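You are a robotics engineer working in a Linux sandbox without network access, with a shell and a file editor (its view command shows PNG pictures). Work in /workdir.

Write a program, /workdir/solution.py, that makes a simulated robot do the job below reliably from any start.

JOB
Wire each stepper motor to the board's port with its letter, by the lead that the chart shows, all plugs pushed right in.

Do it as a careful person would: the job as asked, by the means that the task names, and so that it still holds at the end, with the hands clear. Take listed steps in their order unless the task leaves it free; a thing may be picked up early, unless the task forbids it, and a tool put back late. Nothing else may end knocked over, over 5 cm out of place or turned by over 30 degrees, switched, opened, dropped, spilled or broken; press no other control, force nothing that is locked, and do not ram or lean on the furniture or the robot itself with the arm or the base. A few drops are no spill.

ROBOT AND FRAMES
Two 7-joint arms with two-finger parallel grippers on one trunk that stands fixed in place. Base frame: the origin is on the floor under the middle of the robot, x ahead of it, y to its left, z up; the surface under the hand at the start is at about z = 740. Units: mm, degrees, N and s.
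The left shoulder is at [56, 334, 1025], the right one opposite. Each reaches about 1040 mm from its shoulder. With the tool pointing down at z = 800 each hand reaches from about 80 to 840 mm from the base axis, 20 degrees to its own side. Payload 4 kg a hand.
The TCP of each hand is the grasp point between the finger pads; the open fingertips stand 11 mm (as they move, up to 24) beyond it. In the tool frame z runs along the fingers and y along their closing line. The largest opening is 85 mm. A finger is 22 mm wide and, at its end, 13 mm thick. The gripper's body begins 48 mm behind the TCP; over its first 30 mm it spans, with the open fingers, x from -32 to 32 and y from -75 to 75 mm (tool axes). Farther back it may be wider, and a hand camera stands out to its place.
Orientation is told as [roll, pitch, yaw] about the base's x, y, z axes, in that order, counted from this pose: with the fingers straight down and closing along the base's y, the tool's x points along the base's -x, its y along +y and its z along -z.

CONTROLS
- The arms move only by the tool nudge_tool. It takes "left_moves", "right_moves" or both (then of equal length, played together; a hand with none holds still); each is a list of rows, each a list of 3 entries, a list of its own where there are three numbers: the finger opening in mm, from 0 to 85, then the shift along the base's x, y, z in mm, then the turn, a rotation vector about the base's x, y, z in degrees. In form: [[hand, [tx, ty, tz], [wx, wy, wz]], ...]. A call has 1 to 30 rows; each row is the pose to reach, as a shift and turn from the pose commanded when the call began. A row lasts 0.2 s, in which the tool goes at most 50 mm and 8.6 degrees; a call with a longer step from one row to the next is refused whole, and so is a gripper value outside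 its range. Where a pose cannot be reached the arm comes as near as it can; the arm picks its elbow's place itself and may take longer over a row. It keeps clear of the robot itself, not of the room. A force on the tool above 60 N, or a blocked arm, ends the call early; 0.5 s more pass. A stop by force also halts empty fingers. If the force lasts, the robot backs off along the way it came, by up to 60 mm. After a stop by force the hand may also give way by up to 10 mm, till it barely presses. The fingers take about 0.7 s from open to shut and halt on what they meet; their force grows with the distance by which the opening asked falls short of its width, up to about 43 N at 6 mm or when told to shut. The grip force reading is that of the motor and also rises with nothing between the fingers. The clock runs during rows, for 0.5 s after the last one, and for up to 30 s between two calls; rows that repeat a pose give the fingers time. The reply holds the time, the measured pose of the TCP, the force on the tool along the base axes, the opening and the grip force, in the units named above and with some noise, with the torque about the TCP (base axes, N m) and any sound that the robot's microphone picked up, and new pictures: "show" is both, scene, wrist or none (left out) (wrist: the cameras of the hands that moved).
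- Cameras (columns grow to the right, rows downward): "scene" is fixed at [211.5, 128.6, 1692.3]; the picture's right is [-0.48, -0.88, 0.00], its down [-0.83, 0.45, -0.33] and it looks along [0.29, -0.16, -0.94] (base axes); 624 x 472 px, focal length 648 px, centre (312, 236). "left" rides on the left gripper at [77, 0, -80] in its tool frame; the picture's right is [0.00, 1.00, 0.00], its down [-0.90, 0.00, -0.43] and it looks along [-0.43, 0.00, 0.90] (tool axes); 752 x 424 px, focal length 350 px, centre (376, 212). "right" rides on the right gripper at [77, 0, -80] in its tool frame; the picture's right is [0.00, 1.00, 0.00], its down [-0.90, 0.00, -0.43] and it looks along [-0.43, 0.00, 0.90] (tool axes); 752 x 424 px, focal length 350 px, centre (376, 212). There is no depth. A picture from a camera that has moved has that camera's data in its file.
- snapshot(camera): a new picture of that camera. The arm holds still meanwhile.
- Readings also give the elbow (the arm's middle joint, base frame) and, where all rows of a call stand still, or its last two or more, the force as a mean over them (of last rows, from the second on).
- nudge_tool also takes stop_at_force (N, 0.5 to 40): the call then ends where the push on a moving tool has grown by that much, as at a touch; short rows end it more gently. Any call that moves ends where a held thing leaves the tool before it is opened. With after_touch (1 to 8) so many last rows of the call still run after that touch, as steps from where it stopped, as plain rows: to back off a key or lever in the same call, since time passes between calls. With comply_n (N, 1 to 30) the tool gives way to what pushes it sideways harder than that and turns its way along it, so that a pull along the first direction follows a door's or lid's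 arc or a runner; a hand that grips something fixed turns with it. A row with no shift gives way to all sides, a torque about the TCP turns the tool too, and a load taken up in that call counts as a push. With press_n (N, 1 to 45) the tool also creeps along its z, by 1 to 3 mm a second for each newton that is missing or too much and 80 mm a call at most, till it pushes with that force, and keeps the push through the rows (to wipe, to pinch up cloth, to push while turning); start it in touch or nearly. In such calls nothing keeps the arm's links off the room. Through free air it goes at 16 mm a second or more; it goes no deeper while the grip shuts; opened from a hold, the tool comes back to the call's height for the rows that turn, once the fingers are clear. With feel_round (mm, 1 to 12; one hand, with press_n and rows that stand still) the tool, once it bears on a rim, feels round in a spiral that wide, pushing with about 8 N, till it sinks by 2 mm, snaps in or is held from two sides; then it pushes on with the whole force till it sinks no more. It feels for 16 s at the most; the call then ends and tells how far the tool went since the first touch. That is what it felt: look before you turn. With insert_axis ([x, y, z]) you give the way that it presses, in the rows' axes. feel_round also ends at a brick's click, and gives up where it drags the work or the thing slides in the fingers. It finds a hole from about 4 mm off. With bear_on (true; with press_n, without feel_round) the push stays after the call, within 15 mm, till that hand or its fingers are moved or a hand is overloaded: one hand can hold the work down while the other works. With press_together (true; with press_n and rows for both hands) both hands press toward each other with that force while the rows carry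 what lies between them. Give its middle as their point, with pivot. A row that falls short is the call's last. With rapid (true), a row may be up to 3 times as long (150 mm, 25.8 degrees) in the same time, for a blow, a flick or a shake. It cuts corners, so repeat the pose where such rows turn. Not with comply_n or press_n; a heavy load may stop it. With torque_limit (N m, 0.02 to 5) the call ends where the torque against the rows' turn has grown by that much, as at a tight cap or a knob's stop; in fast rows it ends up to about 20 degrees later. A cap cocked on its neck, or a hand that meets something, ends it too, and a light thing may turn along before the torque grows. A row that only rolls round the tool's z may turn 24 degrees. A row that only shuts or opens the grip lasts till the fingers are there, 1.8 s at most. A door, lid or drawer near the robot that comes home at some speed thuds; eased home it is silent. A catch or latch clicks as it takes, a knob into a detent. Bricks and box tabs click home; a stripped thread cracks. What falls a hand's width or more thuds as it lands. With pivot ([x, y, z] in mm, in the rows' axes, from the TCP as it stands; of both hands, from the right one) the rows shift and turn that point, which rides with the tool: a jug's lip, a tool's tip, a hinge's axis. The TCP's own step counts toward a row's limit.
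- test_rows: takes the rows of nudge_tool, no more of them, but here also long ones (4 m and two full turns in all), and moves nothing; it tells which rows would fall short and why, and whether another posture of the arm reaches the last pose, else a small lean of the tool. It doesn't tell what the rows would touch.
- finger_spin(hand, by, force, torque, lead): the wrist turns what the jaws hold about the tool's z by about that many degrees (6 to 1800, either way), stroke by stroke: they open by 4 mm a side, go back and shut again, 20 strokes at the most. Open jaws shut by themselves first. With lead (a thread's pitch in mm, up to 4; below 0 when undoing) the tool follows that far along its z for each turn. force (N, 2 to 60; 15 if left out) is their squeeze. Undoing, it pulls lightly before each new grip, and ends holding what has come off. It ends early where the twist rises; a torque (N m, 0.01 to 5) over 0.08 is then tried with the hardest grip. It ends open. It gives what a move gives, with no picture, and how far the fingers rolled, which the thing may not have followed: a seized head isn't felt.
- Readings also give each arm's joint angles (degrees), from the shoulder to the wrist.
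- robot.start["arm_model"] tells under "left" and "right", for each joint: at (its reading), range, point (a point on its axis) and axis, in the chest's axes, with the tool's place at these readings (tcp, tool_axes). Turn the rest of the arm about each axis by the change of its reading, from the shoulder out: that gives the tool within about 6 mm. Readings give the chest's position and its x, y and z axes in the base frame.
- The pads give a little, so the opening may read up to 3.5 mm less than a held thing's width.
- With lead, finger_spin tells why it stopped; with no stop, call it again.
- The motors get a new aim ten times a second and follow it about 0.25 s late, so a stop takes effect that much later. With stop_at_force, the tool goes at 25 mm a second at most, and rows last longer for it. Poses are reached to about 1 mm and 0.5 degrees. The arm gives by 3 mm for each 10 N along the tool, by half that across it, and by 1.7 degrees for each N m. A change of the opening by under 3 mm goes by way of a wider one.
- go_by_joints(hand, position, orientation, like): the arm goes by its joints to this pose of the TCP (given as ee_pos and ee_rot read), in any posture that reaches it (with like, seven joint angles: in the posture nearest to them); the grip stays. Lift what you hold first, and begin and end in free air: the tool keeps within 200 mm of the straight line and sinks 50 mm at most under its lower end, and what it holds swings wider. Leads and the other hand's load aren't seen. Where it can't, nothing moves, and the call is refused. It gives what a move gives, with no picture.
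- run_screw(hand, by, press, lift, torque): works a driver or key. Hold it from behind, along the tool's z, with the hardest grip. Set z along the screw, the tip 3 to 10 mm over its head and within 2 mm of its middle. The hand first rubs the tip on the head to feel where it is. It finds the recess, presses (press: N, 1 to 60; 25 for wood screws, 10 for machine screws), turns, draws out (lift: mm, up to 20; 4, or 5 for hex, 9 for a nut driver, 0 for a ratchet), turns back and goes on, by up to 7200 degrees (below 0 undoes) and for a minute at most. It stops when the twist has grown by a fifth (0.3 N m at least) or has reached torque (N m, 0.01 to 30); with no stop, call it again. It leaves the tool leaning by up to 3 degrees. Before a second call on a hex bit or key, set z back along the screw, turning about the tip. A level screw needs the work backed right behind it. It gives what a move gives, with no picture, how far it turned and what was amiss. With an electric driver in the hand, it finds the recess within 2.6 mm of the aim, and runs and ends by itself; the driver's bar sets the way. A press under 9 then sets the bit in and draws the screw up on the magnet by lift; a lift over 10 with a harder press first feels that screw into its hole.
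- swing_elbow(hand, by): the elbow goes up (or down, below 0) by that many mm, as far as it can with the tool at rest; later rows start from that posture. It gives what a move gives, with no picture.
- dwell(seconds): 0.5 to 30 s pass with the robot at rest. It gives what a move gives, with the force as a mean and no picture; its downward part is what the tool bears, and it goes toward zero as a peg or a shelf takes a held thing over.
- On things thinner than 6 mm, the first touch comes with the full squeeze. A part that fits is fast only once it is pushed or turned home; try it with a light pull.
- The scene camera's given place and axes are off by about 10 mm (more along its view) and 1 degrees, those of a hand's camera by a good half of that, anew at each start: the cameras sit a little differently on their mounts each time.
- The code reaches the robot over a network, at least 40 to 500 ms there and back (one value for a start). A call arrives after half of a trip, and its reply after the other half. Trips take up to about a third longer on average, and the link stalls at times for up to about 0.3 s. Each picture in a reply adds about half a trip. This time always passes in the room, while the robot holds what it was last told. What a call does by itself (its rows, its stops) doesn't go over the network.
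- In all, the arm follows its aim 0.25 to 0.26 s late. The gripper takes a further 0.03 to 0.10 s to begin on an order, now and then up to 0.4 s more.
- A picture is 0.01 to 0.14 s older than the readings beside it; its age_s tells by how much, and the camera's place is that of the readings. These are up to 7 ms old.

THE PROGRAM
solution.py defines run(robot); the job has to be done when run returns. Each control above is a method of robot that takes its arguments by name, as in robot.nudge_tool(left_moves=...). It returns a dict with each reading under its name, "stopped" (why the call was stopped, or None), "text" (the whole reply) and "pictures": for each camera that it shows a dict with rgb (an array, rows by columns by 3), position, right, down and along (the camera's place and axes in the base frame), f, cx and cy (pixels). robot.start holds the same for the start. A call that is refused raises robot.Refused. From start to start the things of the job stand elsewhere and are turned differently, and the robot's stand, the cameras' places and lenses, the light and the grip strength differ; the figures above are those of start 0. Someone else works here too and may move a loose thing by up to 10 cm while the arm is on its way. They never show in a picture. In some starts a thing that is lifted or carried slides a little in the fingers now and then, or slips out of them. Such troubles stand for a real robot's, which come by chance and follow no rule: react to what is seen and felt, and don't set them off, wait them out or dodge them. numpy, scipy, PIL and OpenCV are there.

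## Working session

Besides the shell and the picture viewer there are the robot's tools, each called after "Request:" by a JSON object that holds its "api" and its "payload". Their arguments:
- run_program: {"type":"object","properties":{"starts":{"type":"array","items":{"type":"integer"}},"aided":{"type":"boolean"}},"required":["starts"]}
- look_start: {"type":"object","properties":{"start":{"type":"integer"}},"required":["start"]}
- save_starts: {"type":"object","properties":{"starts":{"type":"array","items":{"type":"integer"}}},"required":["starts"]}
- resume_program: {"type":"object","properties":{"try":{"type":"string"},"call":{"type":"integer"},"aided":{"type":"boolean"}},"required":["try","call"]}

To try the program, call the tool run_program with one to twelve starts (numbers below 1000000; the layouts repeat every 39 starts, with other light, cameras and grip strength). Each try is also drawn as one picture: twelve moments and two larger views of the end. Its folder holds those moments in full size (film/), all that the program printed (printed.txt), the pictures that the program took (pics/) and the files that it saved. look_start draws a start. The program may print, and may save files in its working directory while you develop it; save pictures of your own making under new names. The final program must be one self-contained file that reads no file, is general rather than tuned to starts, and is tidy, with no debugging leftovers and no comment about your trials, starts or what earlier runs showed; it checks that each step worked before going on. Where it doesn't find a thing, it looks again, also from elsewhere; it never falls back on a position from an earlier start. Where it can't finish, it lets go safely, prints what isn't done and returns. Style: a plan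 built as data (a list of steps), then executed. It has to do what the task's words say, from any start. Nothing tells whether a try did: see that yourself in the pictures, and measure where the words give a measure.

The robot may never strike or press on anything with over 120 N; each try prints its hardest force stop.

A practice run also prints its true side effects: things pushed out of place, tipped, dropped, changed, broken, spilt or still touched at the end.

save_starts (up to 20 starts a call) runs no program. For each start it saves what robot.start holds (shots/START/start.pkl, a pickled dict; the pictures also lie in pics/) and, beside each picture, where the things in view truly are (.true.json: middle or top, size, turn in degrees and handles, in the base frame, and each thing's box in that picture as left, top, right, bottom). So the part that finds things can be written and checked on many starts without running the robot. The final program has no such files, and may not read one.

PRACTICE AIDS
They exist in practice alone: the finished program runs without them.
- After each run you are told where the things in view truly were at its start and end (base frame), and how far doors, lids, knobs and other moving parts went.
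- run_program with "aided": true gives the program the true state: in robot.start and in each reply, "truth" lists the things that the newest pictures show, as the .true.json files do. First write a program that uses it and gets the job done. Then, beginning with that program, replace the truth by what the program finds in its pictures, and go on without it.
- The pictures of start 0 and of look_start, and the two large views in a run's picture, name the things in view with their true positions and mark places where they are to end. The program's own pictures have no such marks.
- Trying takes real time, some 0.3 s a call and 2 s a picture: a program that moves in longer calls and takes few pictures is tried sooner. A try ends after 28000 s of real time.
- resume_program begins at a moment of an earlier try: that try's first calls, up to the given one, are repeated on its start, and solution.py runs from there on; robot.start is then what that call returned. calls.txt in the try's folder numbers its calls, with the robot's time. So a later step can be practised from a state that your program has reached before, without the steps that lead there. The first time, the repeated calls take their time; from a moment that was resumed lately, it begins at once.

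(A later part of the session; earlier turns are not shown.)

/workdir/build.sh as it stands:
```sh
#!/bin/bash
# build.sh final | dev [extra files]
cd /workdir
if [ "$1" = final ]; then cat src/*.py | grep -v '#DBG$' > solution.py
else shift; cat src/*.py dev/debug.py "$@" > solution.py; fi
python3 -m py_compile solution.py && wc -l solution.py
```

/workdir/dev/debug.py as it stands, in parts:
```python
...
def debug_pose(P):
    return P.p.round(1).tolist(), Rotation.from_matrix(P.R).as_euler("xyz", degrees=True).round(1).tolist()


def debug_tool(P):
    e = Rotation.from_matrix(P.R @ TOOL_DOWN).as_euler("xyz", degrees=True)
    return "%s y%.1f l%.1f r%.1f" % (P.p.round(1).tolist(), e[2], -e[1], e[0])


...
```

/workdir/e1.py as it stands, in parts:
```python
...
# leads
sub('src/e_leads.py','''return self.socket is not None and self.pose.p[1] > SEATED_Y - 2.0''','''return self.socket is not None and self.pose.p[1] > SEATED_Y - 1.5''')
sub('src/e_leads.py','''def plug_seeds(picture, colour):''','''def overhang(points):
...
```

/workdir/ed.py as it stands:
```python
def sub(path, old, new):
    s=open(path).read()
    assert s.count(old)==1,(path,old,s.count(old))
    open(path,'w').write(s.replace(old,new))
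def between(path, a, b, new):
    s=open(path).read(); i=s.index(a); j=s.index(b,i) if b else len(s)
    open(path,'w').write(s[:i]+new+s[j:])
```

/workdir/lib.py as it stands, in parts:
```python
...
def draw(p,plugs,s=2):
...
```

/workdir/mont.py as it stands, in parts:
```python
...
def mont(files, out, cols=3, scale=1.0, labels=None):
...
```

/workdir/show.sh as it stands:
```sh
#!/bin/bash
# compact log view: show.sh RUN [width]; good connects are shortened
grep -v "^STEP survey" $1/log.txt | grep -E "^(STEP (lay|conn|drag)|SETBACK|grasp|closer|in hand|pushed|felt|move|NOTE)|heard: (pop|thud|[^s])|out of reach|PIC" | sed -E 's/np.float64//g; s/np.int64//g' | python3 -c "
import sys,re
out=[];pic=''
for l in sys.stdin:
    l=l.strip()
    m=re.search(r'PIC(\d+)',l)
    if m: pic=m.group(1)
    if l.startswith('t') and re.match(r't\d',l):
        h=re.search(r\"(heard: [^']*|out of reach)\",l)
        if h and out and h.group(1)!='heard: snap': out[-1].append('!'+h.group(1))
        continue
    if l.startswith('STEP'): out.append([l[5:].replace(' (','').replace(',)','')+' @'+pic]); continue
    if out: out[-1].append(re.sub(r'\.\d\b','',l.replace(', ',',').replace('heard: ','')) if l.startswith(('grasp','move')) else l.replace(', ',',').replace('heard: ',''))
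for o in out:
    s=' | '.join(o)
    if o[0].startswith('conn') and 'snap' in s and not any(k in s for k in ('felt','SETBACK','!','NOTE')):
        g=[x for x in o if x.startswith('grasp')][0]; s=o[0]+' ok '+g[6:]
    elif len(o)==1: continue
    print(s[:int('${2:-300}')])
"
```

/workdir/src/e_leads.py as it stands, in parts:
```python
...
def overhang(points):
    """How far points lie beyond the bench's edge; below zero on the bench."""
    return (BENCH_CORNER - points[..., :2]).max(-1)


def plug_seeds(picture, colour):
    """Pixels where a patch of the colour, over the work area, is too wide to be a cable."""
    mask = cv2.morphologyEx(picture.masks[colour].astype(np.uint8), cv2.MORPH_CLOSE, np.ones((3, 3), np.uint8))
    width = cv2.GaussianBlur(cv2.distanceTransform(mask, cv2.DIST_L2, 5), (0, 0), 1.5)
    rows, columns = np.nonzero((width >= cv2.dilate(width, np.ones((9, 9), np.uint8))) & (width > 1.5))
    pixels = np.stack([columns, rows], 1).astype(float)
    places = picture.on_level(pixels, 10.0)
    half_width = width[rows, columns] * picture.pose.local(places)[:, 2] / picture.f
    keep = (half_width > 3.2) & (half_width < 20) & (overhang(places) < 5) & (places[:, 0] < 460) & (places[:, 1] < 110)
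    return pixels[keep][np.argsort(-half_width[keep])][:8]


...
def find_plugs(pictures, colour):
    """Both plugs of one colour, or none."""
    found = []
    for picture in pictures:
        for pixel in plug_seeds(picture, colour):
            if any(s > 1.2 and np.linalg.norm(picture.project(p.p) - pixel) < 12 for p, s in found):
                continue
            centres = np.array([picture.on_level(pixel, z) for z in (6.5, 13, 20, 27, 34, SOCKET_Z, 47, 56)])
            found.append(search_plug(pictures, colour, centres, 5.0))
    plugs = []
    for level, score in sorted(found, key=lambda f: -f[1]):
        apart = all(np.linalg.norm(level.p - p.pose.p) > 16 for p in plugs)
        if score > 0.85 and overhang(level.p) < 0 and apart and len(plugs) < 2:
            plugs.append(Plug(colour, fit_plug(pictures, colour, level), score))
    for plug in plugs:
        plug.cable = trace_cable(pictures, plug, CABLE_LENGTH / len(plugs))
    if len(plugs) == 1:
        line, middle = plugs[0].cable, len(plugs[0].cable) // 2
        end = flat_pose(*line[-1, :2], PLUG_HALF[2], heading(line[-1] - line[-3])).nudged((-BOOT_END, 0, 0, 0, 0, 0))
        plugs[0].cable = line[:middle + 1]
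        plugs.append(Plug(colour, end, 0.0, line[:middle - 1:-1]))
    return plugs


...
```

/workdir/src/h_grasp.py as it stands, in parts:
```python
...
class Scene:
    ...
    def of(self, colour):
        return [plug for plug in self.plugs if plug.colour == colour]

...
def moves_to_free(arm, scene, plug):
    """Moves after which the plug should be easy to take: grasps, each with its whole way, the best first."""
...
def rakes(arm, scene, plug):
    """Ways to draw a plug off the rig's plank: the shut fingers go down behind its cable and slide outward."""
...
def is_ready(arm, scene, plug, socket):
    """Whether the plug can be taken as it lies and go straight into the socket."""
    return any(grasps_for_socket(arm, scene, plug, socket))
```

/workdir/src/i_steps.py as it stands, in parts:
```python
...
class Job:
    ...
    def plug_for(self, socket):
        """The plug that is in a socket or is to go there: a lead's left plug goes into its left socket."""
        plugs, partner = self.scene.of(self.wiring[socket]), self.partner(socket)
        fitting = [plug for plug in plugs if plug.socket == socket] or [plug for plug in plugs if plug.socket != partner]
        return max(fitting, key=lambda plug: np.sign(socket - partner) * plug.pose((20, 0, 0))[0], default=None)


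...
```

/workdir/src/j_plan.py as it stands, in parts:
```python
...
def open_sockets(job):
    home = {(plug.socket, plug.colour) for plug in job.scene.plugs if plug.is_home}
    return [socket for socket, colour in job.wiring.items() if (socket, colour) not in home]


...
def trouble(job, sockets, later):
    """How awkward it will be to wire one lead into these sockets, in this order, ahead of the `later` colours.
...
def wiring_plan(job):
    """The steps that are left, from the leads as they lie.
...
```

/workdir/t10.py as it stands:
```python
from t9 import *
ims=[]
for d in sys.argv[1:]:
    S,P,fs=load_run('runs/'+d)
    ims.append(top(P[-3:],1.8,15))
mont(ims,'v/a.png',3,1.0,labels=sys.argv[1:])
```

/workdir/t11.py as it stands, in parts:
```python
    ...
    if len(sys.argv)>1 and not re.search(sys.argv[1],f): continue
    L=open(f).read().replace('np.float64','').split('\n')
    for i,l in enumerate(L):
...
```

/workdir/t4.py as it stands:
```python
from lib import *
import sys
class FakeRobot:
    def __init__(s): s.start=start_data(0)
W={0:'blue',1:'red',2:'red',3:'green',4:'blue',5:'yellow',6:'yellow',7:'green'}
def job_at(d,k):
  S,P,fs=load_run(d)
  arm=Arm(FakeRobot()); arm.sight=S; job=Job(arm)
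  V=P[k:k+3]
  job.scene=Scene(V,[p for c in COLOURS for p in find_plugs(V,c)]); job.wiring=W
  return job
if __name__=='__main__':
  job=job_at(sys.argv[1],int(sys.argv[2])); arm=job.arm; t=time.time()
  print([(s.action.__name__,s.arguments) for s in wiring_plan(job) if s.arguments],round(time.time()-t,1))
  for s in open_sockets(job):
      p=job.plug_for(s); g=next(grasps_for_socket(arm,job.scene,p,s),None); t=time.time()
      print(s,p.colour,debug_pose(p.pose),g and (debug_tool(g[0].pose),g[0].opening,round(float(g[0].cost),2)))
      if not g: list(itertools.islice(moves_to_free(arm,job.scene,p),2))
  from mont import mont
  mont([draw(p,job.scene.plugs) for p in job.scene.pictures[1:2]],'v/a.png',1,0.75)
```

```bash
cd /workdir && cat > t14.py <<'E'
from t4 import *
import lib
for a in sys.argv[1:]:
    d,k=a.split(':'); job=job_at('runs/'+d,int(k)); arm=job.arm; t=time.time()
    print(a,[(s.action.__name__[:4],s.arguments[0]) for s in wiring_plan(job) if s.arguments],round(time.time()-t,1))
    for s in open_sockets(job):
        p=job.plug_for(s)
        if not is_ready(arm,job.scene,p,s):
            print(' ',s,p.colour,debug_pose(p.pose),'cable y',p.cable[::2,1].round().astype(int).tolist())
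            for g,w in itertools.islice(rakes(arm,job.scene,p),1): print('   rake',debug_tool(g.pose),g.along,round(g.cost,1),w[0].p.round())
            list(itertools.islice(moves_to_free(arm,job.scene,p),1))
E
python3 t14.py 012_start16:6 012_start6:6 012_start21:6 012_start35:6 012_start36:6 010_start12:6 2>&1 | sed 's/np.float64//g' | cut -c1-220
```

```text
order ((16.613382610720652), (4, 0, 6, 5, 1, 2, 3, 7)) {0, 1, 2, 3, 4, 7}
012_start16:6 [('rake', 6)] 1.0
  5 yellow ([-189.4, -28.1, 6.3], [-3.8, -0.7, -179.9]) cable y [-28, -29, -28, -26, -24, -22, -20, -19, -19, -23, -27]
   rake [-148.7, -24.6, 26.5] y90.0 l30.0 r-0.0 20.0 3.1 [-149.  -65.   27.]
   option 12.05 11.3 True 0.0 [-209.6, -33.3, 33.3] y0.1 l34.0 r9.0 -> [-209.6, -93.3, 34.3] y0.1 l34.0 r9.0
  6 yellow ([176.7, -25.0, 5.5], [4.6, -0.3, 0.9]) cable y [-25, -25, -25, -28, -29, -29, -29, -30, -31, -32, -29]
   rake [96.2, -18.5, 26.1] y90.0 l12.0 r0.0 60.0 2.9 [ 96. -62.  26.]
   option 22.52 11.3 False 0.0 [-209.6, -33.3, 33.3] y0.1 l34.0 r9.0 -> [-269.6, -173.3, 34.3] y0.1 l34.0 r9.0
order ((12.51685161859486), (1, 2, 4, 0, 6, 5, 3, 7)) {0, 1, 2, 3, 4, 7}
   option 6.3 3.14 True 12.0 [298.3, 15.2, 26.3] y22.7 l15.0 r0.0 -> [238.3, -104.8, 27.3] y22.7 l15.0 r0.0
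012_start6:6 [('lay_', 6)] 1.9
  5 yellow ([-23.3, -22.5, 6.5], [-5.4, -0.6, 175.6]) cable y [-24, -26, -27, -26, -24, -23, -20, -18, -18, -21, -24]
   rake [25.1, -26.3, 25.7] y90.0 l40.0 r-0.0 28.0 3.1 [ 25. -72.  26.]
   option 22.14 3.52 False 28.0 [283.7, 8.5, 26.3] y25.7 l15.0 r0.0 -> [303.7, -131.5, 27.3] y25.7 l15.0 r0.0
  6 yellow ([334.2, 29.1, 6.2], [3.1, -1.2, 22.7]) cable y [21, 16, 9, 2, -4, -8, -13, -17, -22, -25, -25]
   option 6.3 3.14 True 12.0 [298.3, 15.2, 26.3] y22.7 l15.0 r0.0 -> [238.3, -104.8, 27.3] y22.7 l15.0 r0.0
order ((8.957597401130755), (0, 4, 6, 5, 1, 2, 3, 7)) {0, 1, 2, 4, 5, 6, 7}
   option 20.97 0.0 False 0.0 [222.3, -169.0, 26.8] y5.6 l10.0 r0.0 -> [302.3, -209.0, 27.8] y5.6 l10.0 r0.0
012_start21:6 [('lay_', 3)] 1.5
  3 green ([-58.5, 76.4, 34.9], [-6.4, 7.5, 19.5]) cable y [69, 64, 59, 54, 50, 47, 44, 42, 39, 36, 33]
   option 20.97 0.0 False 0.0 [222.3, -169.0, 26.8] y5.6 l10.0 r0.0 -> [302.3, -209.0, 27.8] y5.6 l10.0 r0.0
order ((19.69416804340235), (6, 5, 1, 2, 0, 4, 3, 7)) {0, 2, 3, 4, 5, 6, 7}
012_start35:6 [('rake', 1)] 1.0
  1 red ([-77.2, -15.7, 6.9], [-5.6, -0.8, 151.8]) cable y [-26, -33, -41, -50, -59, -68, -76, -81, -83, -86, -89]
   rake [-34.3, -20.1, 26.1] y90.0 l12.0 r0.0 28.0 2.8 [-34. -72.  26.]
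   option 6.44 4.29 True 20.0 [-31.0, -40.9, 26.5] y148.8 l30.0 r0.0 -> [-171.0, -140.9, 27.5] y148.8 l30.0 r0.0
order ((14.603894553282434), (0, 4, 6, 5, 1, 2, 7, 3)) {0, 1, 2, 3, 5, 6, 7}
012_start36:6 [('rake', 4)] 1.0
  4 blue ([160.2, -24.6, 6.8], [4.3, -1.2, 2.5]) cable y [-26, -26, -26, -25, -25, -25, -23, -21, -21, -25, -32]
   rake [111.6, -25.3, 25.7] y90.0 l40.0 r-0.0 28.0 3.0 [112. -69.  26.]
   option 12.2 3.5 False 0.0 [-215.5, -36.6, 27.3] y2.0 l34.0 r0.0 -> [-255.5, -196.6, 28.3] y2.0 l34.0 r0.0
order ((12.87188394789004), (4, 0, 6, 5, 1, 2, 3, 7)) {0, 1, 2, 3, 4, 6, 7}
010_start12:6 [('rake', 5)] 1.3
  5 yellow ([-92.3, -13.6, 7.0], [-4.2, 0.5, 161.6]) cable y [-20, -26, -30, -33, -34, -38, -41, -43, -49, -55, -63]
   rake [-14.4, -20.0, 26.1] y90.0 l12.0 r0.0 60.0 1.4 [-14. -74.  26.]
   option 8.37 3.22 False 52.0 [191.9, -84.8, 24.3] y174.2 l-0.0 r0.0 -> [291.9, -224.8, 25.3] y174.2 l-0.0 r0.0
```

```bash
cd /workdir && grep -m2 "seen green" runs/012_start21/log.txt | cut -c1-100; cat > e6.py <<'E'
from ed import *
sub('src/e_leads.py','(overhang(places) < 5)','(overhang(places) < 25)')
sub('src/e_leads.py','''        if score > 0.85 and overhang(level.p) < 0 and apart and len(plugs) < 2:
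''','''        on_plain_bench = overhang(level.p) < -15 and (level.p[1] < 0 or abs(level.p[0]) > 245)
        if score > (0.85 if on_plain_bench else 1.4) and apart and len(plugs) < 2:
''')
E
python3 e6.py; python3 t14.py 012_start21:6 012_start32:41 2>&1 | sed 's/np.float64//g' | cut -c1-220; grep -n "STEP connect (1" runs/012_start32/log.txt | head -1;  ./show.sh runs/012_start32 60 | sed -n 7,9p
```

```text
   seen green ([229.5, -168.2, 5.8], [-0.6, -1.3, 5.6]) 1.76 
   seen green ([-119.3, -256.9, 6.4], [-3.4, 1.5, -151.0]) 1.75 
order ((8.957597401130755), (0, 4, 6, 5, 3, 7, 1, 2)) {0, 1, 2, 3, 4, 5, 6, 7}
012_start21:6 [('conn', 0), ('conn', 4), ('conn', 6), ('conn', 5), ('conn', 3), ('conn', 7), ('conn', 1), ('conn', 2)] 0.7
order ((9.123020859978366), (1, 2, 6, 4, 7, 3)) {1, 2, 3, 7}
012_start32:41 [('conn', 1), ('conn', 2), ('conn', 6), ('conn', 4), ('conn', 7), ('conn', 3)] 2.0
  4 blue ([24.0, -2.1, 18.1], [-0.5, -3.1, -172.2]) cable y [1, 3, 5, 7, 9, 11, 14, 16, 18, 20, 22]
  6 yellow ([60.6, -3.9, 30.6], [-1.9, 0.4, 89.3]) cable y [-25, -40, -56, -72, -87, -102, -117, -132, -145, -159, -169]
276:STEP connect (1,)
connect7 @36 ok green [218,-69,26] y44 l8 r-0 24 0 0.17
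connect3 @41 ok green [-77,-190,26] y-164 l8 r0 24 0 0.17
connect1 @46 | grasp red [-234,-263,27] y-15 l8 r0 24 0 0.17
```

```bash
cd /workdir && python3 t14.py 012_start32:44 2>&1 | sed 's/np.float64//g' | cut -c1-220; python3 - <<'E'
import sys; sys.argv=['']
from t4 import *
job=job_at('runs/012_start32',44)
for p in job.scene.of('red'): print(debug_pose(p.pose),p.score)
from mont import mont
mont([draw(p,job.scene.of('red'))[::-1,::-1].copy() for p in job.scene.pictures[1:2]],'v/a.png',1,0.7)
E
```

```text
order ((23.12512388578207), (2, 1)) {2}
012_start32:44 [('conn', 2), ('conn', 1)] 0.1
  1 red ([-57.4, -112.1, 7.5], [-3.3, 3.4, -166.5]) cable y [-107, -103, -102, -102, -104, -108, -114, -119, -118, -116, -112]
   option 9.37 2.66 False 28.0 [254.7, -107.0, 24.3] y-1.5 l-0.0 r0.0 -> [294.7, -207.0, 25.3] y-1.5 l-0.0 r0.0
([303.6, -105.5, 7.6], [1.9, 2.9, 1.5]) 1.6639029579162599
([-57.4, -112.1, 7.5], [-3.3, 3.4, -166.5]) 1.1672948198318482
```

View /workdir/v/a.png

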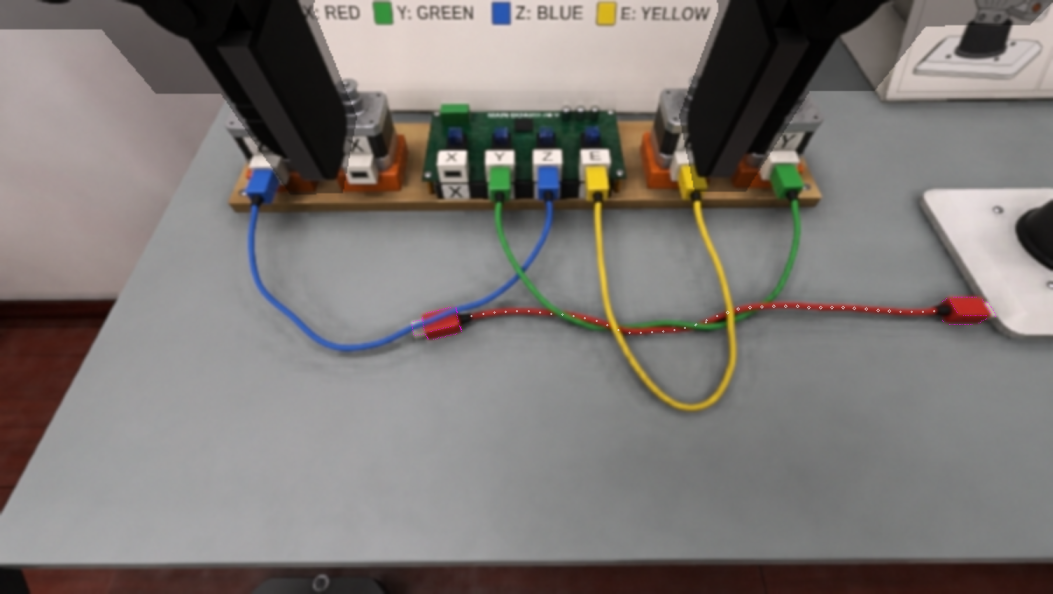

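```bash
cd /workdir && ./build.sh dev
cat > seq.sh <<'E'
#!/bin/bash
for d in "$@"; do echo -n "${d:5} "; grep -E "^STEP (conn|lay|rake)|^SETBACK|heard: pop|^felt" $d/log.txt | sed -E 's/STEP connect \((.),\)/\1/; s/STEP lay_free \((.),\)/L\1/; s/STEP rake_out \((.),\)/R\1/; s/SETBACK.*/!/; s/^felt.*/f/; s/.*heard: pop.*/POP/' | tr '\n' ' '; tail -1 $d/printed.txt | cut -c1-90; done
E
chmod +x seq.sh
```

```text
1555 solution.py
```

Request:
{"api": "run_program", "payload": {"starts": [39,40,41,42,43,44,46,47,55,61,73,74], "aided": true}}

```text
start 39: the program ran to its end; ended at 380 s after 152 calls; force stops 0; side effects: none; picture: runs/014_start39/film.png
truly, at the start (base frame, mm): green motor lead middle [525.0, -69.0, 743.0]; green plug middle [421.0, 81.0, 746.0], turned 35.0 degrees; green plug middle [629.0, -219.0, 746.0], turned -145.0 degrees; red motor lead middle [574.0, -20.0, 743.0]; red plug middle [487.0, 140.0, 747.0], turned 30.0 degrees; red plug middle [659.0, -182.0, 746.0], turned -152.0 degrees; yellow motor lead middle [464.0, 40.0, 743.0]; yellow plug middle [338.0, 170.0, 746.0], turned 48.0 degrees; yellow plug middle [563.0, -112.0, 746.0], turned -154.0 degrees; blue motor lead middle [522.0, 89.0, 743.0]; blue plug middle [400.0, 224.0, 746.0], turned 42.0 degrees; blue plug middle [645.0, -46.0, 746.0], turned -138.0 degrees; printed robot hand middle [818.0, -202.0, 818.0], turned -45.0 degrees; wiring chart middle [746.0, 278.0, 873.0], turned -48.0 degrees
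truly, at the end (base frame, mm): green motor lead middle [574.0, -8.0, 764.0]; green plug middle [553.0, 126.0, 780.0], turned -45.0 degrees; green plug middle [704.0, -25.0, 780.0], turned -45.0 degrees; red motor lead middle [432.0, 115.0, 760.0]; red plug middle [478.0, 202.0, 780.0], turned -45.0 degrees; red plug middle [528.0, 152.0, 779.0], turned -45.0 degrees; yellow motor lead middle [560.0, -15.0, 762.0]; yellow plug middle [604.0, 75.0, 780.0], turned -45.0 degrees; yellow plug middle [655.0, 25.0, 780.0], turned -45.0 degrees; blue motor lead middle [445.0, 122.0, 761.0]; blue plug middle [428.0, 252.0, 780.0], turned -45.0 degrees; blue plug middle [579.0, 101.0, 780.0], turned -45.0 degrees; wiring chart middle [746.0, 278.0, 873.0], turned -48.0 degrees
truly, parts that move: little finger link turns from 0 (shut) to 95 (open) degrees: 85 at the start, 85 to 85 on the way, 85 at the end; little finger tip turns from 0 (shut) to 95 (open) degrees: 85 at the start, 85 to 85 on the way, 85 at the end
All eight plugs are right in.

start 40: the program ran to its end; ended at 334 s after 151 calls; force stops 0; side effects: none; picture: runs/014_start40/film.png
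truly, at the start (base frame, mm): green motor lead middle [485.0, -176.0, 743.0]; green plug middle [346.0, -57.0, 746.0], turned 49.0 degrees; green plug middle [623.0, -295.0, 746.0], turned -131.0 degrees; red motor lead middle [580.0, -100.0, 743.0]; red plug middle [458.0, 35.0, 746.0], turned 42.0 degrees; red plug middle [704.0, -235.0, 746.0], turned -138.0 degrees; yellow motor lead middle [479.0, -99.0, 743.0]; yellow plug middle [361.0, 40.0, 746.0], turned 40.0 degrees; yellow plug middle [596.0, -239.0, 746.0], turned -140.0 degrees; blue motor lead middle [510.0, -65.0, 743.0]; blue plug middle [384.0, 67.0, 746.0], turned 44.0 degrees; blue plug middle [636.0, -197.0, 746.0], turned -136.0 degrees; wiring chart middle [698.0, 190.0, 873.0], turned -48.0 degrees
truly, at the end (base frame, mm): green motor lead middle [574.0, -151.0, 768.0]; green plug middle [553.0, -15.0, 780.0], turned -45.0 degrees; green plug middle [704.0, -166.0, 780.0], turned -45.0 degrees; red motor lead middle [438.0, -34.0, 761.0]; red plug middle [478.0, 60.0, 780.0], turned -45.0 degrees; red plug middle [528.0, 10.0, 780.0], turned -45.0 degrees; yellow motor lead middle [565.0, -163.0, 763.0]; yellow plug middle [604.0, -66.0, 780.0], turned -45.0 degrees; yellow plug middle [655.0, -117.0, 780.0], turned -45.0 degrees; blue motor lead middle [444.0, -21.0, 765.0]; blue plug middle [428.0, 110.0, 780.0], turned -45.0 degrees; blue plug middle [579.0, -41.0, 780.0], turned -45.0 degrees; wiring chart middle [698.0, 190.0, 873.0], turned -48.0 degrees
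truly, parts that move: little finger link turns from 0 (shut) to 95 (open) degrees: 85 at the start, 85 to 85 on the way, 85 at the end; little finger tip turns from 0 (shut) to 95 (open) degrees: 85 at the start, 85 to 85 on the way, 85 at the end
All eight plugs are right in.

start 41: the program ran to its end; ended at 557 s after 247 calls; force stops 0; side effects: none; picture: runs/014_start41/film.png
truly, at the start (base frame, mm): green motor lead middle [573.0, -55.0, 744.0]; green plug middle [448.0, 77.0, 747.0], turned 43.0 degrees; green plug middle [699.0, -187.0, 746.0], turned -135.0 degrees; red motor lead middle [431.0, 31.0, 743.0]; red plug middle [343.0, 190.0, 746.0], turned 33.0 degrees; red plug middle [487.0, -140.0, 746.0], turned -173.0 degrees; yellow motor lead middle [512.0, 3.0, 743.0]; yellow plug middle [400.0, 141.0, 746.0], turned 52.0 degrees; yellow plug middle [600.0, -155.0, 746.0], turned -148.0 degrees; blue motor lead middle [521.0, 94.0, 743.0]; blue plug middle [420.0, 246.0, 746.0], turned 34.0 degrees; blue plug middle [623.0, -58.0, 746.0], turned -146.0 degrees; wiring chart middle [776.0, 247.0, 873.0], turned -42.0 degrees
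truly, at the end (base frame, mm): green motor lead middle [609.0, -43.0, 763.0]; green plug middle [589.0, 91.0, 780.0], turned -45.0 degrees; green plug middle [739.0, -60.0, 780.0], turned -45.0 degrees; red motor lead middle [387.0, 47.0, 746.0]; red plug middle [513.0, 166.0, 780.0], turned -45.0 degrees; red plug middle [301.0, -30.0, 636.0], turned 113.0 degrees; yellow motor lead middle [605.0, -59.0, 762.0]; yellow plug middle [640.0, 40.0, 780.0], turned -45.0 degrees; yellow plug middle [690.0, -10.0, 780.0], turned -45.0 degrees; blue motor lead middle [480.0, 91.0, 759.0]; blue plug middle [464.0, 216.0, 780.0], turned -45.0 degrees; blue plug middle [614.0, 65.0, 780.0], turned -45.0 degrees; wiring chart middle [776.0, 247.0, 873.0], turned -42.0 degrees
truly, parts that move: little finger link turns from 0 (shut) to 95 (open) degrees: 85 at the start, 85 to 85 on the way, 85 at the end; little finger tip turns from 0 (shut) to 95 (open) degrees: 85 at the start, 85 to 85 on the way, 85 at the end
lay_free[2]: the fingers shut to 0.0 mm
lay_free[2]: the fingers shut to 0.2 mm
lay_free[2]: the fingers shut to 0.0 mm
lay_free[2]: the fingers shut to 0.0 mm
lay_free[2]: the fingers shut to 0.0 mm
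lay_free[2]: the fingers shut to 0.0 mm
lay_free[2]: the fingers shut to 0.1 mm
lay_free[2]: the fingers shut to 0.0 mm
Not done: the red plug in port X

start 42: the program ran to its end; ended at 365 s after 146 calls; force stops 0; side effects: none; picture: runs/014_start42/film.png
truly, at the start (base frame, mm): green motor lead middle [435.0, -45.0, 743.0]; green plug middle [303.0, 81.0, 746.0], turned 46.0 degrees; green plug middle [566.0, -172.0, 746.0], turned -134.0 degrees; red motor lead middle [432.0, 44.0, 744.0]; red plug middle [280.0, 143.0, 746.0], turned 53.0 degrees; red plug middle [600.0, -24.0, 747.0], turned -102.0 degrees; yellow motor lead middle [540.0, -37.0, 743.0]; yellow plug middle [444.0, 118.0, 746.0], turned 32.0 degrees; yellow plug middle [635.0, -193.0, 746.0], turned -148.0 degrees; blue motor lead middle [518.0, 24.0, 743.0]; blue plug middle [440.0, 189.0, 746.0], turned 26.0 degrees; blue plug middle [584.0, -146.0, 747.0], turned -164.0 degrees; wiring chart middle [753.0, 259.0, 873.0], turned -46.0 degrees
truly, at the end (base frame, mm): green motor lead middle [574.0, -9.0, 765.0]; green plug middle [553.0, 126.0, 780.0], turned -45.0 degrees; green plug middle [704.0, -25.0, 780.0], turned -45.0 degrees; red motor lead middle [520.0, 101.0, 781.0]; red plug middle [478.0, 202.0, 780.0], turned -44.0 degrees; red plug middle [529.0, 149.0, 780.0], turned -35.0 degrees; yellow motor lead middle [566.0, -21.0, 762.0]; yellow plug middle [604.0, 75.0, 781.0], turned -46.0 degrees; yellow plug middle [655.0, 25.0, 780.0], turned -45.0 degrees; blue motor lead middle [444.0, 122.0, 762.0]; blue plug middle [428.0, 252.0, 780.0], turned -45.0 degrees; blue plug middle [577.0, 101.0, 780.0], turned -50.0 degrees;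 wiring chart middle [753.0, 259.0, 873.0], turned -46.0 degrees
truly, parts that move: little finger link turns from 0 (shut) to 95 (open) degrees: 85 at the start, 85 to 85 on the way, 85 at the end; little finger tip turns from 0 (shut) to 95 (open) degrees: 85 at the start, 85 to 85 on the way, 85 at the end
All eight plugs are right in.

start 43: the program ran to its end; ended at 358 s after 148 calls; force stops 0; side effects: none; picture: runs/014_start43/film.png
truly, at the start (base frame, mm): green motor lead middle [486.0, -111.0, 743.0]; green plug middle [348.0, 8.0, 746.0], turned 49.0 degrees; green plug middle [624.0, -231.0, 746.0], turned -131.0 degrees; red motor lead middle [474.0, 45.0, 743.0]; red plug middle [364.0, 190.0, 746.0], turned 41.0 degrees; red plug middle [565.0, -112.0, 746.0], turned -156.0 degrees; yellow motor lead middle [569.0, -55.0, 743.0]; yellow plug middle [478.0, 103.0, 746.0], turned 30.0 degrees; yellow plug middle [668.0, -208.0, 746.0], turned -144.0 degrees; blue motor lead middle [492.0, -3.0, 744.0]; blue plug middle [372.0, 126.0, 746.0], turned 28.0 degrees; blue plug middle [651.0, -87.0, 746.0], turned -109.0 degrees; wiring chart middle [724.0, 216.0, 873.0], turned -44.0 degrees
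truly, at the end (base frame, mm): green motor lead middle [574.0, -80.0, 768.0]; green plug middle [553.0, 55.0, 780.0], turned -45.0 degrees; green plug middle [704.0, -95.0, 780.0], turned -45.0 degrees; red motor lead middle [431.0, 45.0, 763.0]; red plug middle [477.0, 131.0, 780.0], turned -45.0 degrees; red plug middle [528.0, 81.0, 780.0], turned -45.0 degrees; yellow motor lead middle [553.0, -69.0, 761.0]; yellow plug middle [604.0, 5.0, 780.0], turned -45.0 degrees; yellow plug middle [655.0, -46.0, 780.0], turned -45.0 degrees; blue motor lead middle [459.0, 41.0, 766.0]; blue plug middle [428.0, 180.0, 780.0], turned -44.0 degrees; blue plug middle [579.0, 30.0, 780.0], turned -45.0 degrees; wiring chart middle [724.0, 216.0, 873.0], turned -44.0 degrees
truly, parts that move: little finger link turns from 0 (shut) to 95 (open) degrees: 85 at the start, 85 to 85 on the way, 85 at the end; little finger tip turns from 0 (shut) to 95 (open) degrees: 85 at the start, 85 to 85 on the way, 85 at the end
All eight plugs are right in.

start 44: the program ran to its end; ended at 310 s after 134 calls; force stops 0; side effects: none; picture: runs/014_start44/film.png
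truly, at the start (base frame, mm): green motor lead middle [531.0, -167.0, 743.0]; green plug middle [401.0, -39.0, 746.0], turned 45.0 degrees; green plug middle [660.0, -296.0, 746.0], turned -135.0 degrees; red motor lead middle [427.0, 18.0, 743.0]; red plug middle [329.0, 171.0, 746.0], turned 33.0 degrees; red plug middle [527.0, -136.0, 746.0], turned -147.0 degrees; yellow motor lead middle [551.0, -67.0, 743.0]; yellow plug middle [426.0, 66.0, 746.0], turned 43.0 degrees; yellow plug middle [675.0, -201.0, 746.0], turned -137.0 degrees; blue motor lead middle [542.0, 26.0, 743.0]; blue plug middle [418.0, 160.0, 746.0], turned 43.0 degrees; blue plug middle [667.0, -106.0, 746.0], turned -137.0 degrees; wiring chart middle [752.0, 189.0, 873.0], turned -43.0 degrees; printed robot hand middle [818.0, -272.0, 818.0], turned -45.0 degrees
truly, at the end (base frame, mm): green motor lead middle [573.0, -80.0, 771.0]; green plug middle [553.0, 55.0, 780.0], turned -45.0 degrees; green plug middle [704.0, -95.0, 780.0], turned -45.0 degrees; red motor lead middle [431.0, 44.0, 765.0]; red plug middle [478.0, 131.0, 780.0], turned -45.0 degrees; red plug middle [528.0, 81.0, 780.0], turned -45.0 degrees; yellow motor lead middle [558.0, -80.0, 762.0]; yellow plug middle [604.0, 5.0, 780.0], turned -45.0 degrees; yellow plug middle [655.0, -46.0, 780.0], turned -45.0 degrees; blue motor lead middle [473.0, 36.0, 769.0]; blue plug middle [429.0, 178.0, 780.0], turned -37.0 degrees; blue plug middle [579.0, 30.0, 780.0], turned -44.0 degrees; wiring chart middle [752.0, 189.0, 873.0], turned -43.0 degrees
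truly, parts that move: little finger link turns from 0 (shut) to 95 (open) degrees: 85 at the start, 85 to 85 on the way, 85 at the end; little finger tip turns from 0 (shut) to 95 (open) degrees: 85 at the start, 85 to 85 on the way, 85 at the end
All eight plugs are right in.

start 46: the program ran to its end; ended at 449 s after 209 calls; force stops 0; side effects: none; picture: runs/014_start46/film.png
truly, at the start (base frame, mm): green motor lead middle [565.0, -76.0, 743.0]; green plug middle [413.0, 24.0, 746.0], turned 57.0 degrees; green plug middle [717.0, -177.0, 746.0], turned -124.0 degrees; red motor lead middle [427.0, -90.0, 743.0]; red plug middle [283.0, 22.0, 746.0], turned 52.0 degrees; red plug middle [571.0, -202.0, 746.0], turned -128.0 degrees; yellow motor lead middle [495.0, 69.0, 743.0]; yellow plug middle [366.0, 199.0, 746.0], turned 45.0 degrees; yellow plug middle [623.0, -61.0, 746.0], turned -135.0 degrees; blue motor lead middle [534.0, -3.0, 743.0]; blue plug middle [416.0, 136.0, 746.0], turned 44.0 degrees; blue plug middle [631.0, -157.0, 747.0], turned -155.0 degrees; wiring chart middle [773.0, 166.0, 873.0], turned -49.0 degrees; printed robot hand middle [818.0, -272.0, 818.0], turned -45.0 degrees
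truly, at the end (base frame, mm): green motor lead middle [581.0, -83.0, 767.0]; green plug middle [553.0, 55.0, 780.0], turned -45.0 degrees; green plug middle [704.0, -95.0, 780.0], turned -45.0 degrees; red motor lead middle [431.0, 44.0, 765.0]; red plug middle [478.0, 131.0, 780.0], turned -45.0 degrees; red plug middle [528.0, 81.0, 780.0], turned -45.0 degrees; yellow motor lead middle [554.0, -72.0, 760.0]; yellow plug middle [604.0, 5.0, 780.0], turned -45.0 degrees; yellow plug middle [655.0, -46.0, 780.0], turned -45.0 degrees; blue motor lead middle [468.0, 40.0, 768.0]; blue plug middle [428.0, 181.0, 780.0], turned -45.0 degrees; blue plug middle [579.0, 30.0, 780.0], turned -44.0 degrees; wiring chart middle [773.0, 166.0, 873.0], turned -49.0 degrees
connect[5]: the fingers shut to 0.0 mm
connect[5]: the fingers shut to 0.0 mm
lay_free[5]: the fingers shut to 0.2 mm
lay_free[5]: the fingers shut to 0.0 mm
lay_free[5]: the fingers shut to 0.0 mm
All eight plugs are right in.

start 47: the program ran to its end; ended at 379 s after 142 calls; force stops 0; side effects: none; picture: runs/014_start47/film.png
truly, at the start (base frame, mm): green motor lead middle [499.0, -149.0, 743.0]; green plug middle [350.0, -43.0, 746.0], turned 55.0 degrees; green plug middle [648.0, -255.0, 746.0], turned -125.0 degrees; red motor lead middle [417.0, -33.0, 743.0]; red plug middle [280.0, 87.0, 746.0], turned 49.0 degrees; red plug middle [555.0, -152.0, 746.0], turned -131.0 degrees; yellow motor lead middle [609.0, -48.0, 743.0]; yellow plug middle [488.0, 87.0, 746.0], turned 42.0 degrees; yellow plug middle [730.0, -186.0, 746.0], turned -138.0 degrees; blue motor lead middle [501.0, 55.0, 743.0]; blue plug middle [385.0, 196.0, 746.0], turned 40.0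 degrees; blue plug middle [618.0, -85.0, 746.0], turned -140.0 degrees; wiring chart middle [706.0, 238.0, 873.0], turned -46.0 degrees; printed robot hand middle [818.0, -272.0, 818.0], turned -45.0 degrees
truly, at the end (base frame, mm): green motor lead middle [573.0, -80.0, 768.0]; green plug middle [553.0, 55.0, 780.0], turned -45.0 degrees; green plug middle [704.0, -95.0, 780.0], turned -45.0 degrees; red motor lead middle [431.0, 44.0, 763.0]; red plug middle [478.0, 131.0, 780.0], turned -45.0 degrees; red plug middle [528.0, 81.0, 780.0], turned -45.0 degrees; yellow motor lead middle [553.0, -69.0, 761.0]; yellow plug middle [604.0, 5.0, 780.0], turned -45.0 degrees; yellow plug middle [655.0, -46.0, 780.0], turned -45.0 degrees; blue motor lead middle [459.0, 42.0, 766.0]; blue plug middle [428.0, 181.0, 780.0], turned -44.0 degrees; blue plug middle [579.0, 30.0, 780.0], turned -44.0 degrees; wiring chart middle [706.0, 238.0, 873.0], turned -46.0 degrees
truly, parts that move: little finger link turns from 0 (shut) to 95 (open) degrees: 85 at the start, 85 to 85 on the way, 85 at the end; little finger tip turns from 0 (shut) to 95 (open) degrees: 85 at the start, 85 to 85 on the way, 85 at the end
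All eight plugs are right in.

start 55: the program ran to its end; ended at 358 s after 153 calls; force stops 0; side effects: none; picture: runs/014_start55/film.png
truly, at the start (base frame, mm): green motor lead middle [277.0, -199.0, 743.0]; green plug middle [278.0, -16.0, 746.0], turned 0.0 degrees; green plug middle [275.0, -381.0, 746.0], turned 180.0 degrees; red motor lead middle [326.0, -372.0, 743.0]; red plug middle [311.0, -190.0, 746.0], turned 5.0 degrees; red plug middle [343.0, -553.0, 746.0], turned -175.0 degrees; yellow motor lead middle [466.0, -263.0, 743.0]; yellow plug middle [464.0, -81.0, 746.0], turned 0.0 degrees; yellow plug middle [467.0, -446.0, 746.0], turned -180.0 degrees; blue motor lead middle [400.0, -354.0, 743.0]; blue plug middle [357.0, -176.0, 746.0], turned 14.0 degrees; blue plug middle [443.0, -531.0, 746.0], turned -166.0 degrees; printed robot hand middle [436.0, -671.0, 818.0], turned -90.0 degrees; wiring chart middle [722.0, -239.0, 873.0], turned -92.0 degrees; little finger link middle [380.0, -833.0, 795.0], turned to 85.0 degrees (shut 0.0, open 95.0); little finger tip middle [361.0, -834.0, 782.0], turned to 85.0 degrees (shut 0.0, open 95.0)
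truly, at the end (base frame, mm): green motor lead middle [399.0, -362.0, 768.0]; green plug middle [480.0, -252.0, 780.0], turned -90.0 degrees; green plug middle [481.0, -465.0, 780.0], turned -90.0 degrees; red motor lead middle [386.0, -175.0, 762.0]; red plug middle [480.0, -145.0, 780.0], turned -90.0 degrees; red plug middle [480.0, -216.0, 780.0], turned -90.0 degrees; yellow motor lead middle [396.0, -329.0, 764.0]; yellow plug middle [480.0, -324.0, 779.0], turned -91.0 degrees; yellow plug middle [480.0, -395.0, 780.0], turned -90.0 degrees; blue motor lead middle [402.0, -184.0, 761.0]; blue plug middle [481.0, -75.0, 780.0], turned -90.0 degrees; blue plug middle [480.0, -288.0, 780.0], turned -90.0 degrees; wiring chart middle [722.0, -239.0, 873.0], turned -92.0 degrees
truly, parts that move: little finger link turns from 0 (shut) to 95 (open) degrees: 85 at the start, 85 to 85 on the way, 85 at the end; little finger tip turns from 0 (shut) to 95 (open) degrees: 85 at the start, 85 to 85 on the way, 85 at the end
All eight plugs are right in.

start 61: the program ran to its end; ended at 314 s after 135 calls; force stops 0; side effects: none; picture: runs/014_start61/film.png
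truly, at the start (base frame, mm): green motor lead middle [487.0, -191.0, 743.0]; green plug middle [351.0, -70.0, 746.0], turned 48.0 degrees; green plug middle [623.0, -313.0, 746.0], turned -132.0 degrees; red motor lead middle [551.0, -137.0, 744.0]; red plug middle [396.0, -45.0, 746.0], turned 53.0 degrees; red plug middle [714.0, -218.0, 746.0], turned -120.0 degrees; yellow motor lead middle [544.0, -93.0, 744.0]; yellow plug middle [449.0, 62.0, 746.0], turned 33.0 degrees; yellow plug middle [633.0, -253.0, 746.0], turned -150.0 degrees; blue motor lead middle [516.0, -47.0, 743.0]; blue plug middle [393.0, 86.0, 746.0], turned 40.0 degrees; blue plug middle [624.0, -190.0, 747.0], turned -152.0 degrees; wiring chart middle [774.0, 108.0, 873.0], turned -44.0 degrees
truly, at the end (base frame, mm): green motor lead middle [574.0, -150.0, 765.0]; green plug middle [553.0, -15.0, 780.0], turned -45.0 degrees; green plug middle [704.0, -166.0, 780.0], turned -45.0 degrees; red motor lead middle [437.0, -25.0, 762.0]; red plug middle [478.0, 60.0, 780.0], turned -45.0 degrees; red plug middle [528.0, 9.0, 780.0], turned -41.0 degrees; yellow motor lead middle [501.0, -87.0, 756.0]; yellow plug middle [410.0, 31.0, 749.0], turned -5.0 degrees; yellow plug middle [655.0, -116.0, 780.0], turned -45.0 degrees; blue motor lead middle [453.0, -24.0, 758.0]; blue plug middle [428.0, 110.0, 780.0], turned -45.0 degrees; blue plug middle [579.0, -41.0, 780.0], turned -45.0 degrees; wiring chart middle [774.0, 108.0, 873.0], turned -44.0 degrees
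truly, parts that move: little finger link turns from 0 (shut) to 95 (open) degrees: 85 at the start, 85 to 85 on the way, 85 at the end; little finger tip turns from 0 (shut) to 95 (open) degrees: 85 at the start, 85 to 85 on the way, 85 at the end
Not done: the yellow plug in port E

start 73: the program ran to its end; ended at 370 s after 159 calls; force stops 0; side effects: none; picture: runs/014_start73/film.png
truly, at the start (base frame, mm): green motor lead middle [539.0, -58.0, 743.0]; green plug middle [402.0, 62.0, 746.0], turned 49.0 degrees; green plug middle [676.0, -180.0, 746.0], turned -132.0 degrees; red motor lead middle [600.0, 40.0, 744.0]; red plug middle [431.0, 107.0, 747.0], turned 73.0 degrees; red plug middle [765.0, -39.0, 746.0], turned -118.0 degrees; yellow motor lead middle [511.0, 79.0, 743.0]; yellow plug middle [377.0, 200.0, 746.0], turned 53.0 degrees; yellow plug middle [644.0, -43.0, 746.0], turned -126.0 degrees; blue motor lead middle [583.0, 114.0, 744.0]; blue plug middle [469.0, 256.0, 746.0], turned 42.0 degrees; blue plug middle [671.0, -43.0, 747.0], turned -161.0 degrees; wiring chart middle [797.0, 289.0, 873.0], turned -43.0 degrees
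truly, at the end (base frame, mm): green motor lead middle [609.0, 26.0, 767.0]; green plug middle [589.0, 161.0, 780.0], turned -45.0 degrees; green plug middle [739.0, 11.0, 780.0], turned -45.0 degrees; red motor lead middle [467.0, 149.0, 762.0]; red plug middle [513.0, 237.0, 780.0], turned -45.0 degrees; red plug middle [563.0, 187.0, 780.0], turned -45.0 degrees; yellow motor lead middle [602.0, 13.0, 762.0]; yellow plug middle [640.0, 111.0, 780.0], turned -45.0 degrees; yellow plug middle [690.0, 60.0, 780.0], turned -45.0 degrees; blue motor lead middle [480.0, 157.0, 763.0]; blue plug middle [463.0, 287.0, 780.0], turned -45.0 degrees; blue plug middle [614.0, 136.0, 780.0], turned -45.0 degrees; wiring chart middle [797.0, 289.0, 873.0], turned -43.0 degrees
All eight plugs are right in.

start 74: the program ran to its end; ended at 345 s after 143 calls; force stops 0; side effects: none; picture: runs/014_start74/film.png
truly, at the start (base frame, mm): green motor lead middle [432.0, -181.0, 743.0]; green plug middle [306.0, -49.0, 746.0], turned 44.0 degrees; green plug middle [557.0, -313.0, 746.0], turned -136.0 degrees; red motor lead middle [578.0, -143.0, 744.0]; red plug middle [509.0, 24.0, 747.0], turned 17.0 degrees; red plug middle [670.0, -300.0, 746.0], turned -147.0 degrees; yellow motor lead middle [464.0, -19.0, 743.0]; yellow plug middle [358.0, 128.0, 746.0], turned 41.0 degrees; yellow plug middle [568.0, -169.0, 746.0], turned -142.0 degrees; blue motor lead middle [517.0, -68.0, 744.0]; blue plug middle [348.0, -21.0, 747.0], turned 93.0 degrees; blue plug middle [655.0, -180.0, 746.0], turned -139.0 degrees; wiring chart middle [716.0, 158.0, 873.0], turned -45.0 degrees
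truly, at the end (base frame, mm): green motor lead middle [572.0, -149.0, 770.0]; green plug middle [553.0, -15.0, 780.0], turned -45.0 degrees; green plug middle [704.0, -166.0, 780.0], turned -45.0 degrees; red motor lead middle [450.0, -33.0, 757.0]; red plug middle [478.0, 60.0, 780.0], turned -45.0 degrees; red plug middle [528.0, 10.0, 780.0], turned -45.0 degrees; yellow motor lead middle [554.0, -88.0, 768.0]; yellow plug middle [604.0, -66.0, 780.0], turned -45.0 degrees; yellow plug middle [655.0, -116.0, 780.0], turned -45.0 degrees; blue motor lead middle [476.0, -21.0, 766.0]; blue plug middle [428.0, 110.0, 780.0], turned -45.0 degrees; blue plug middle [579.0, -41.0, 780.0], turned -45.0 degrees; wiring chart middle [716.0, 158.0, 873.0], turned -45.0 degrees
truly, parts that move: little finger link turns from 0 (shut) to 95 (open) degrees: 85 at the start, 85 to 85 on the way, 85 at the end; little finger tip turns from 0 (shut) to 95 (open) degrees: 85 at the start, 85 to 85 on the way, 85 at the end
All eight plugs are right in.
```

```bash
cd /workdir; ./seq.sh runs/014_*; python3 t10.py $(cd runs; ls -d 014_*)
```

```text
014_start39 1 2 7 3 L3 0 4 3 5 6 2 All eight plugs are right in.
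014_start40 0 4 1 2 6 5 3 7 5 L5 5 All eight plugs are right in.
014_start41 3 7 0 R0 4 0 6 5 L5 5 1 2 L2 ! L2 ! L2 ! L2 ! L2 ! L2 ! L2 ! L2 ! Not done: the red plug in port X
014_start42 1 2 4 f 0 R0 3 7 5 6 0 All eight plugs are right in.
014_start43 4 0 6 5 1 2 L2 2 3 7 All eight plugs are right in.
014_start44 0 f 4 6 5 7 3 1 2 All eight plugs are right in.
014_start46 6 5 R5 5 ! 7 3 5 ! L5 ! L5 ! L5 ! 4 0 5 L5 5 1 2 All eight plugs are right in.
014_start47 R0 4 0 6 5 1 2 3 7 All eight plugs are right in.
014_start55 R6 R5 6 5 0 4 1 2 3 7 All eight plugs are right in.
014_start61 1 2 f 6 5 L5 4 0 5 3 7 5 Not done: the yellow plug in port E
014_start73 R0 0 4 1 2 6 5 3 7 5 L5 5 All eight plugs are right in.
014_start74 R1 6 5 1 2 0 4 3 7 All eight plugs are right in.
```

View /workdir/v/a.png

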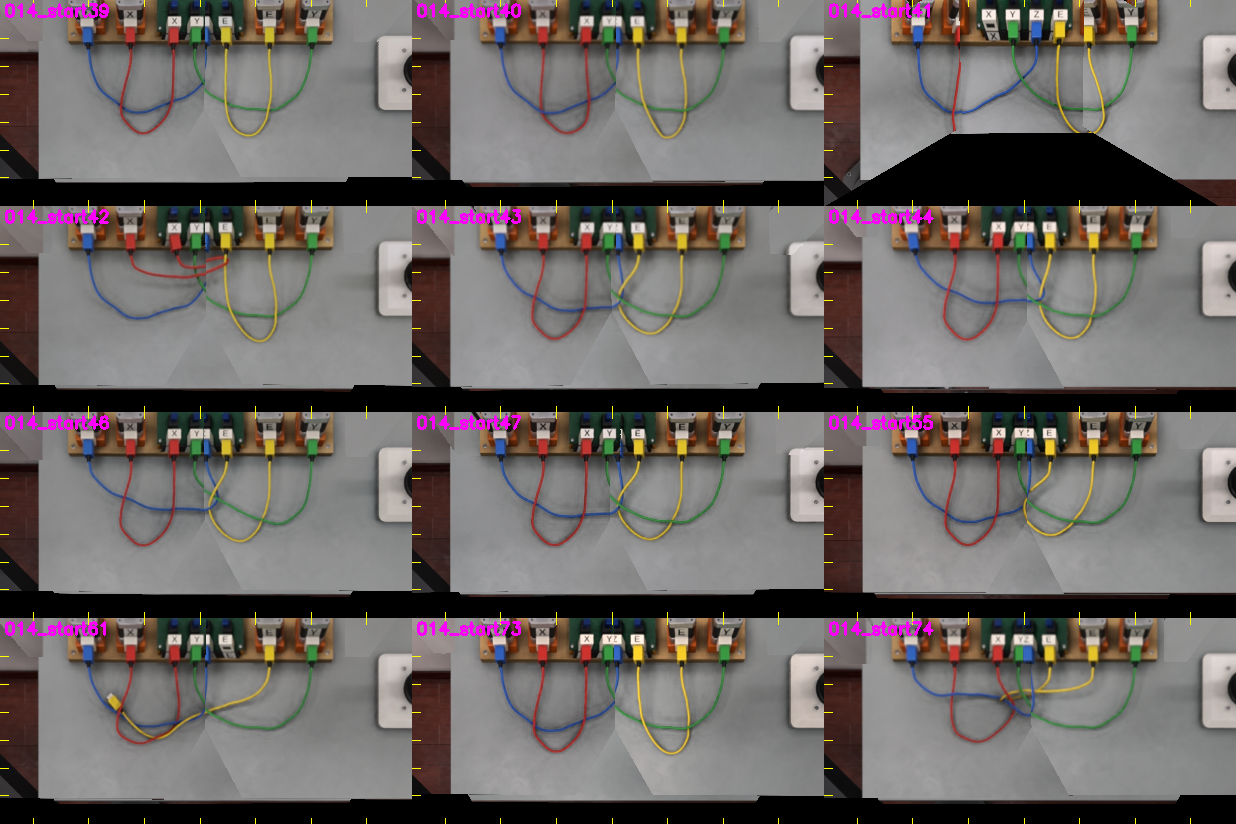

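```bash
cd /workdir
for n in 44 74 42; do grep calibrated runs/014_start$n/log.txt | sed 's/.*\] \[\(.*\)\] \(-[0-9.]*\) \[/\1 \2 [/'; grep -E "^STEP conn|^      t" runs/014_start$n/log.txt | awk '/^STEP/{printf "%s@%s ", $3, t} /^      t/{t=$1}'; echo; done; sed -n '1,3p;20,22p' runs/014_start44/calls.txt | cut -c1-150
```

```text
574.35  51.67 740.   -44.99 [-0.97 -7.49 -4.53 -1.01 -0.68 -0.12]
(0,)@t45.9 (4,)@t87.0 (6,)@t118.8 (5,)@t150.2 (7,)@t180.0 (3,)@t212.1 (1,)@t243.9 (2,)@t274.2 
575.36 -19.13 740.   -44.97 [-7.9   3.31 -2.8  -0.14  0.21 -0.07]
(6,)@t68.7 (5,)@t105.7 (1,)@t138.8 (2,)@t172.6 (0,)@t206.6 (4,)@t243.1 (3,)@t275.8 (7,)@t307.9 
574.47 122.32 740.   -44.94 [-4.26  3.78  0.09  0.02 -0.53  0.3 ]
(1,)@t44.5 (2,)@t82.0 (4,)@t115.2 (0,)@t160.0 (3,)@t183.1 (7,)@t218.9 (5,)@t254.8 (6,)@t291.8 (0,)@t325.8 
1 4.6 s nudge_tool
2 21.0 s go_by_joints
3 22.2 s nudge_tool
20 69.1 s nudge_tool
21 76.0 s nudge_tool
22 77.4 s nudge_tool
```

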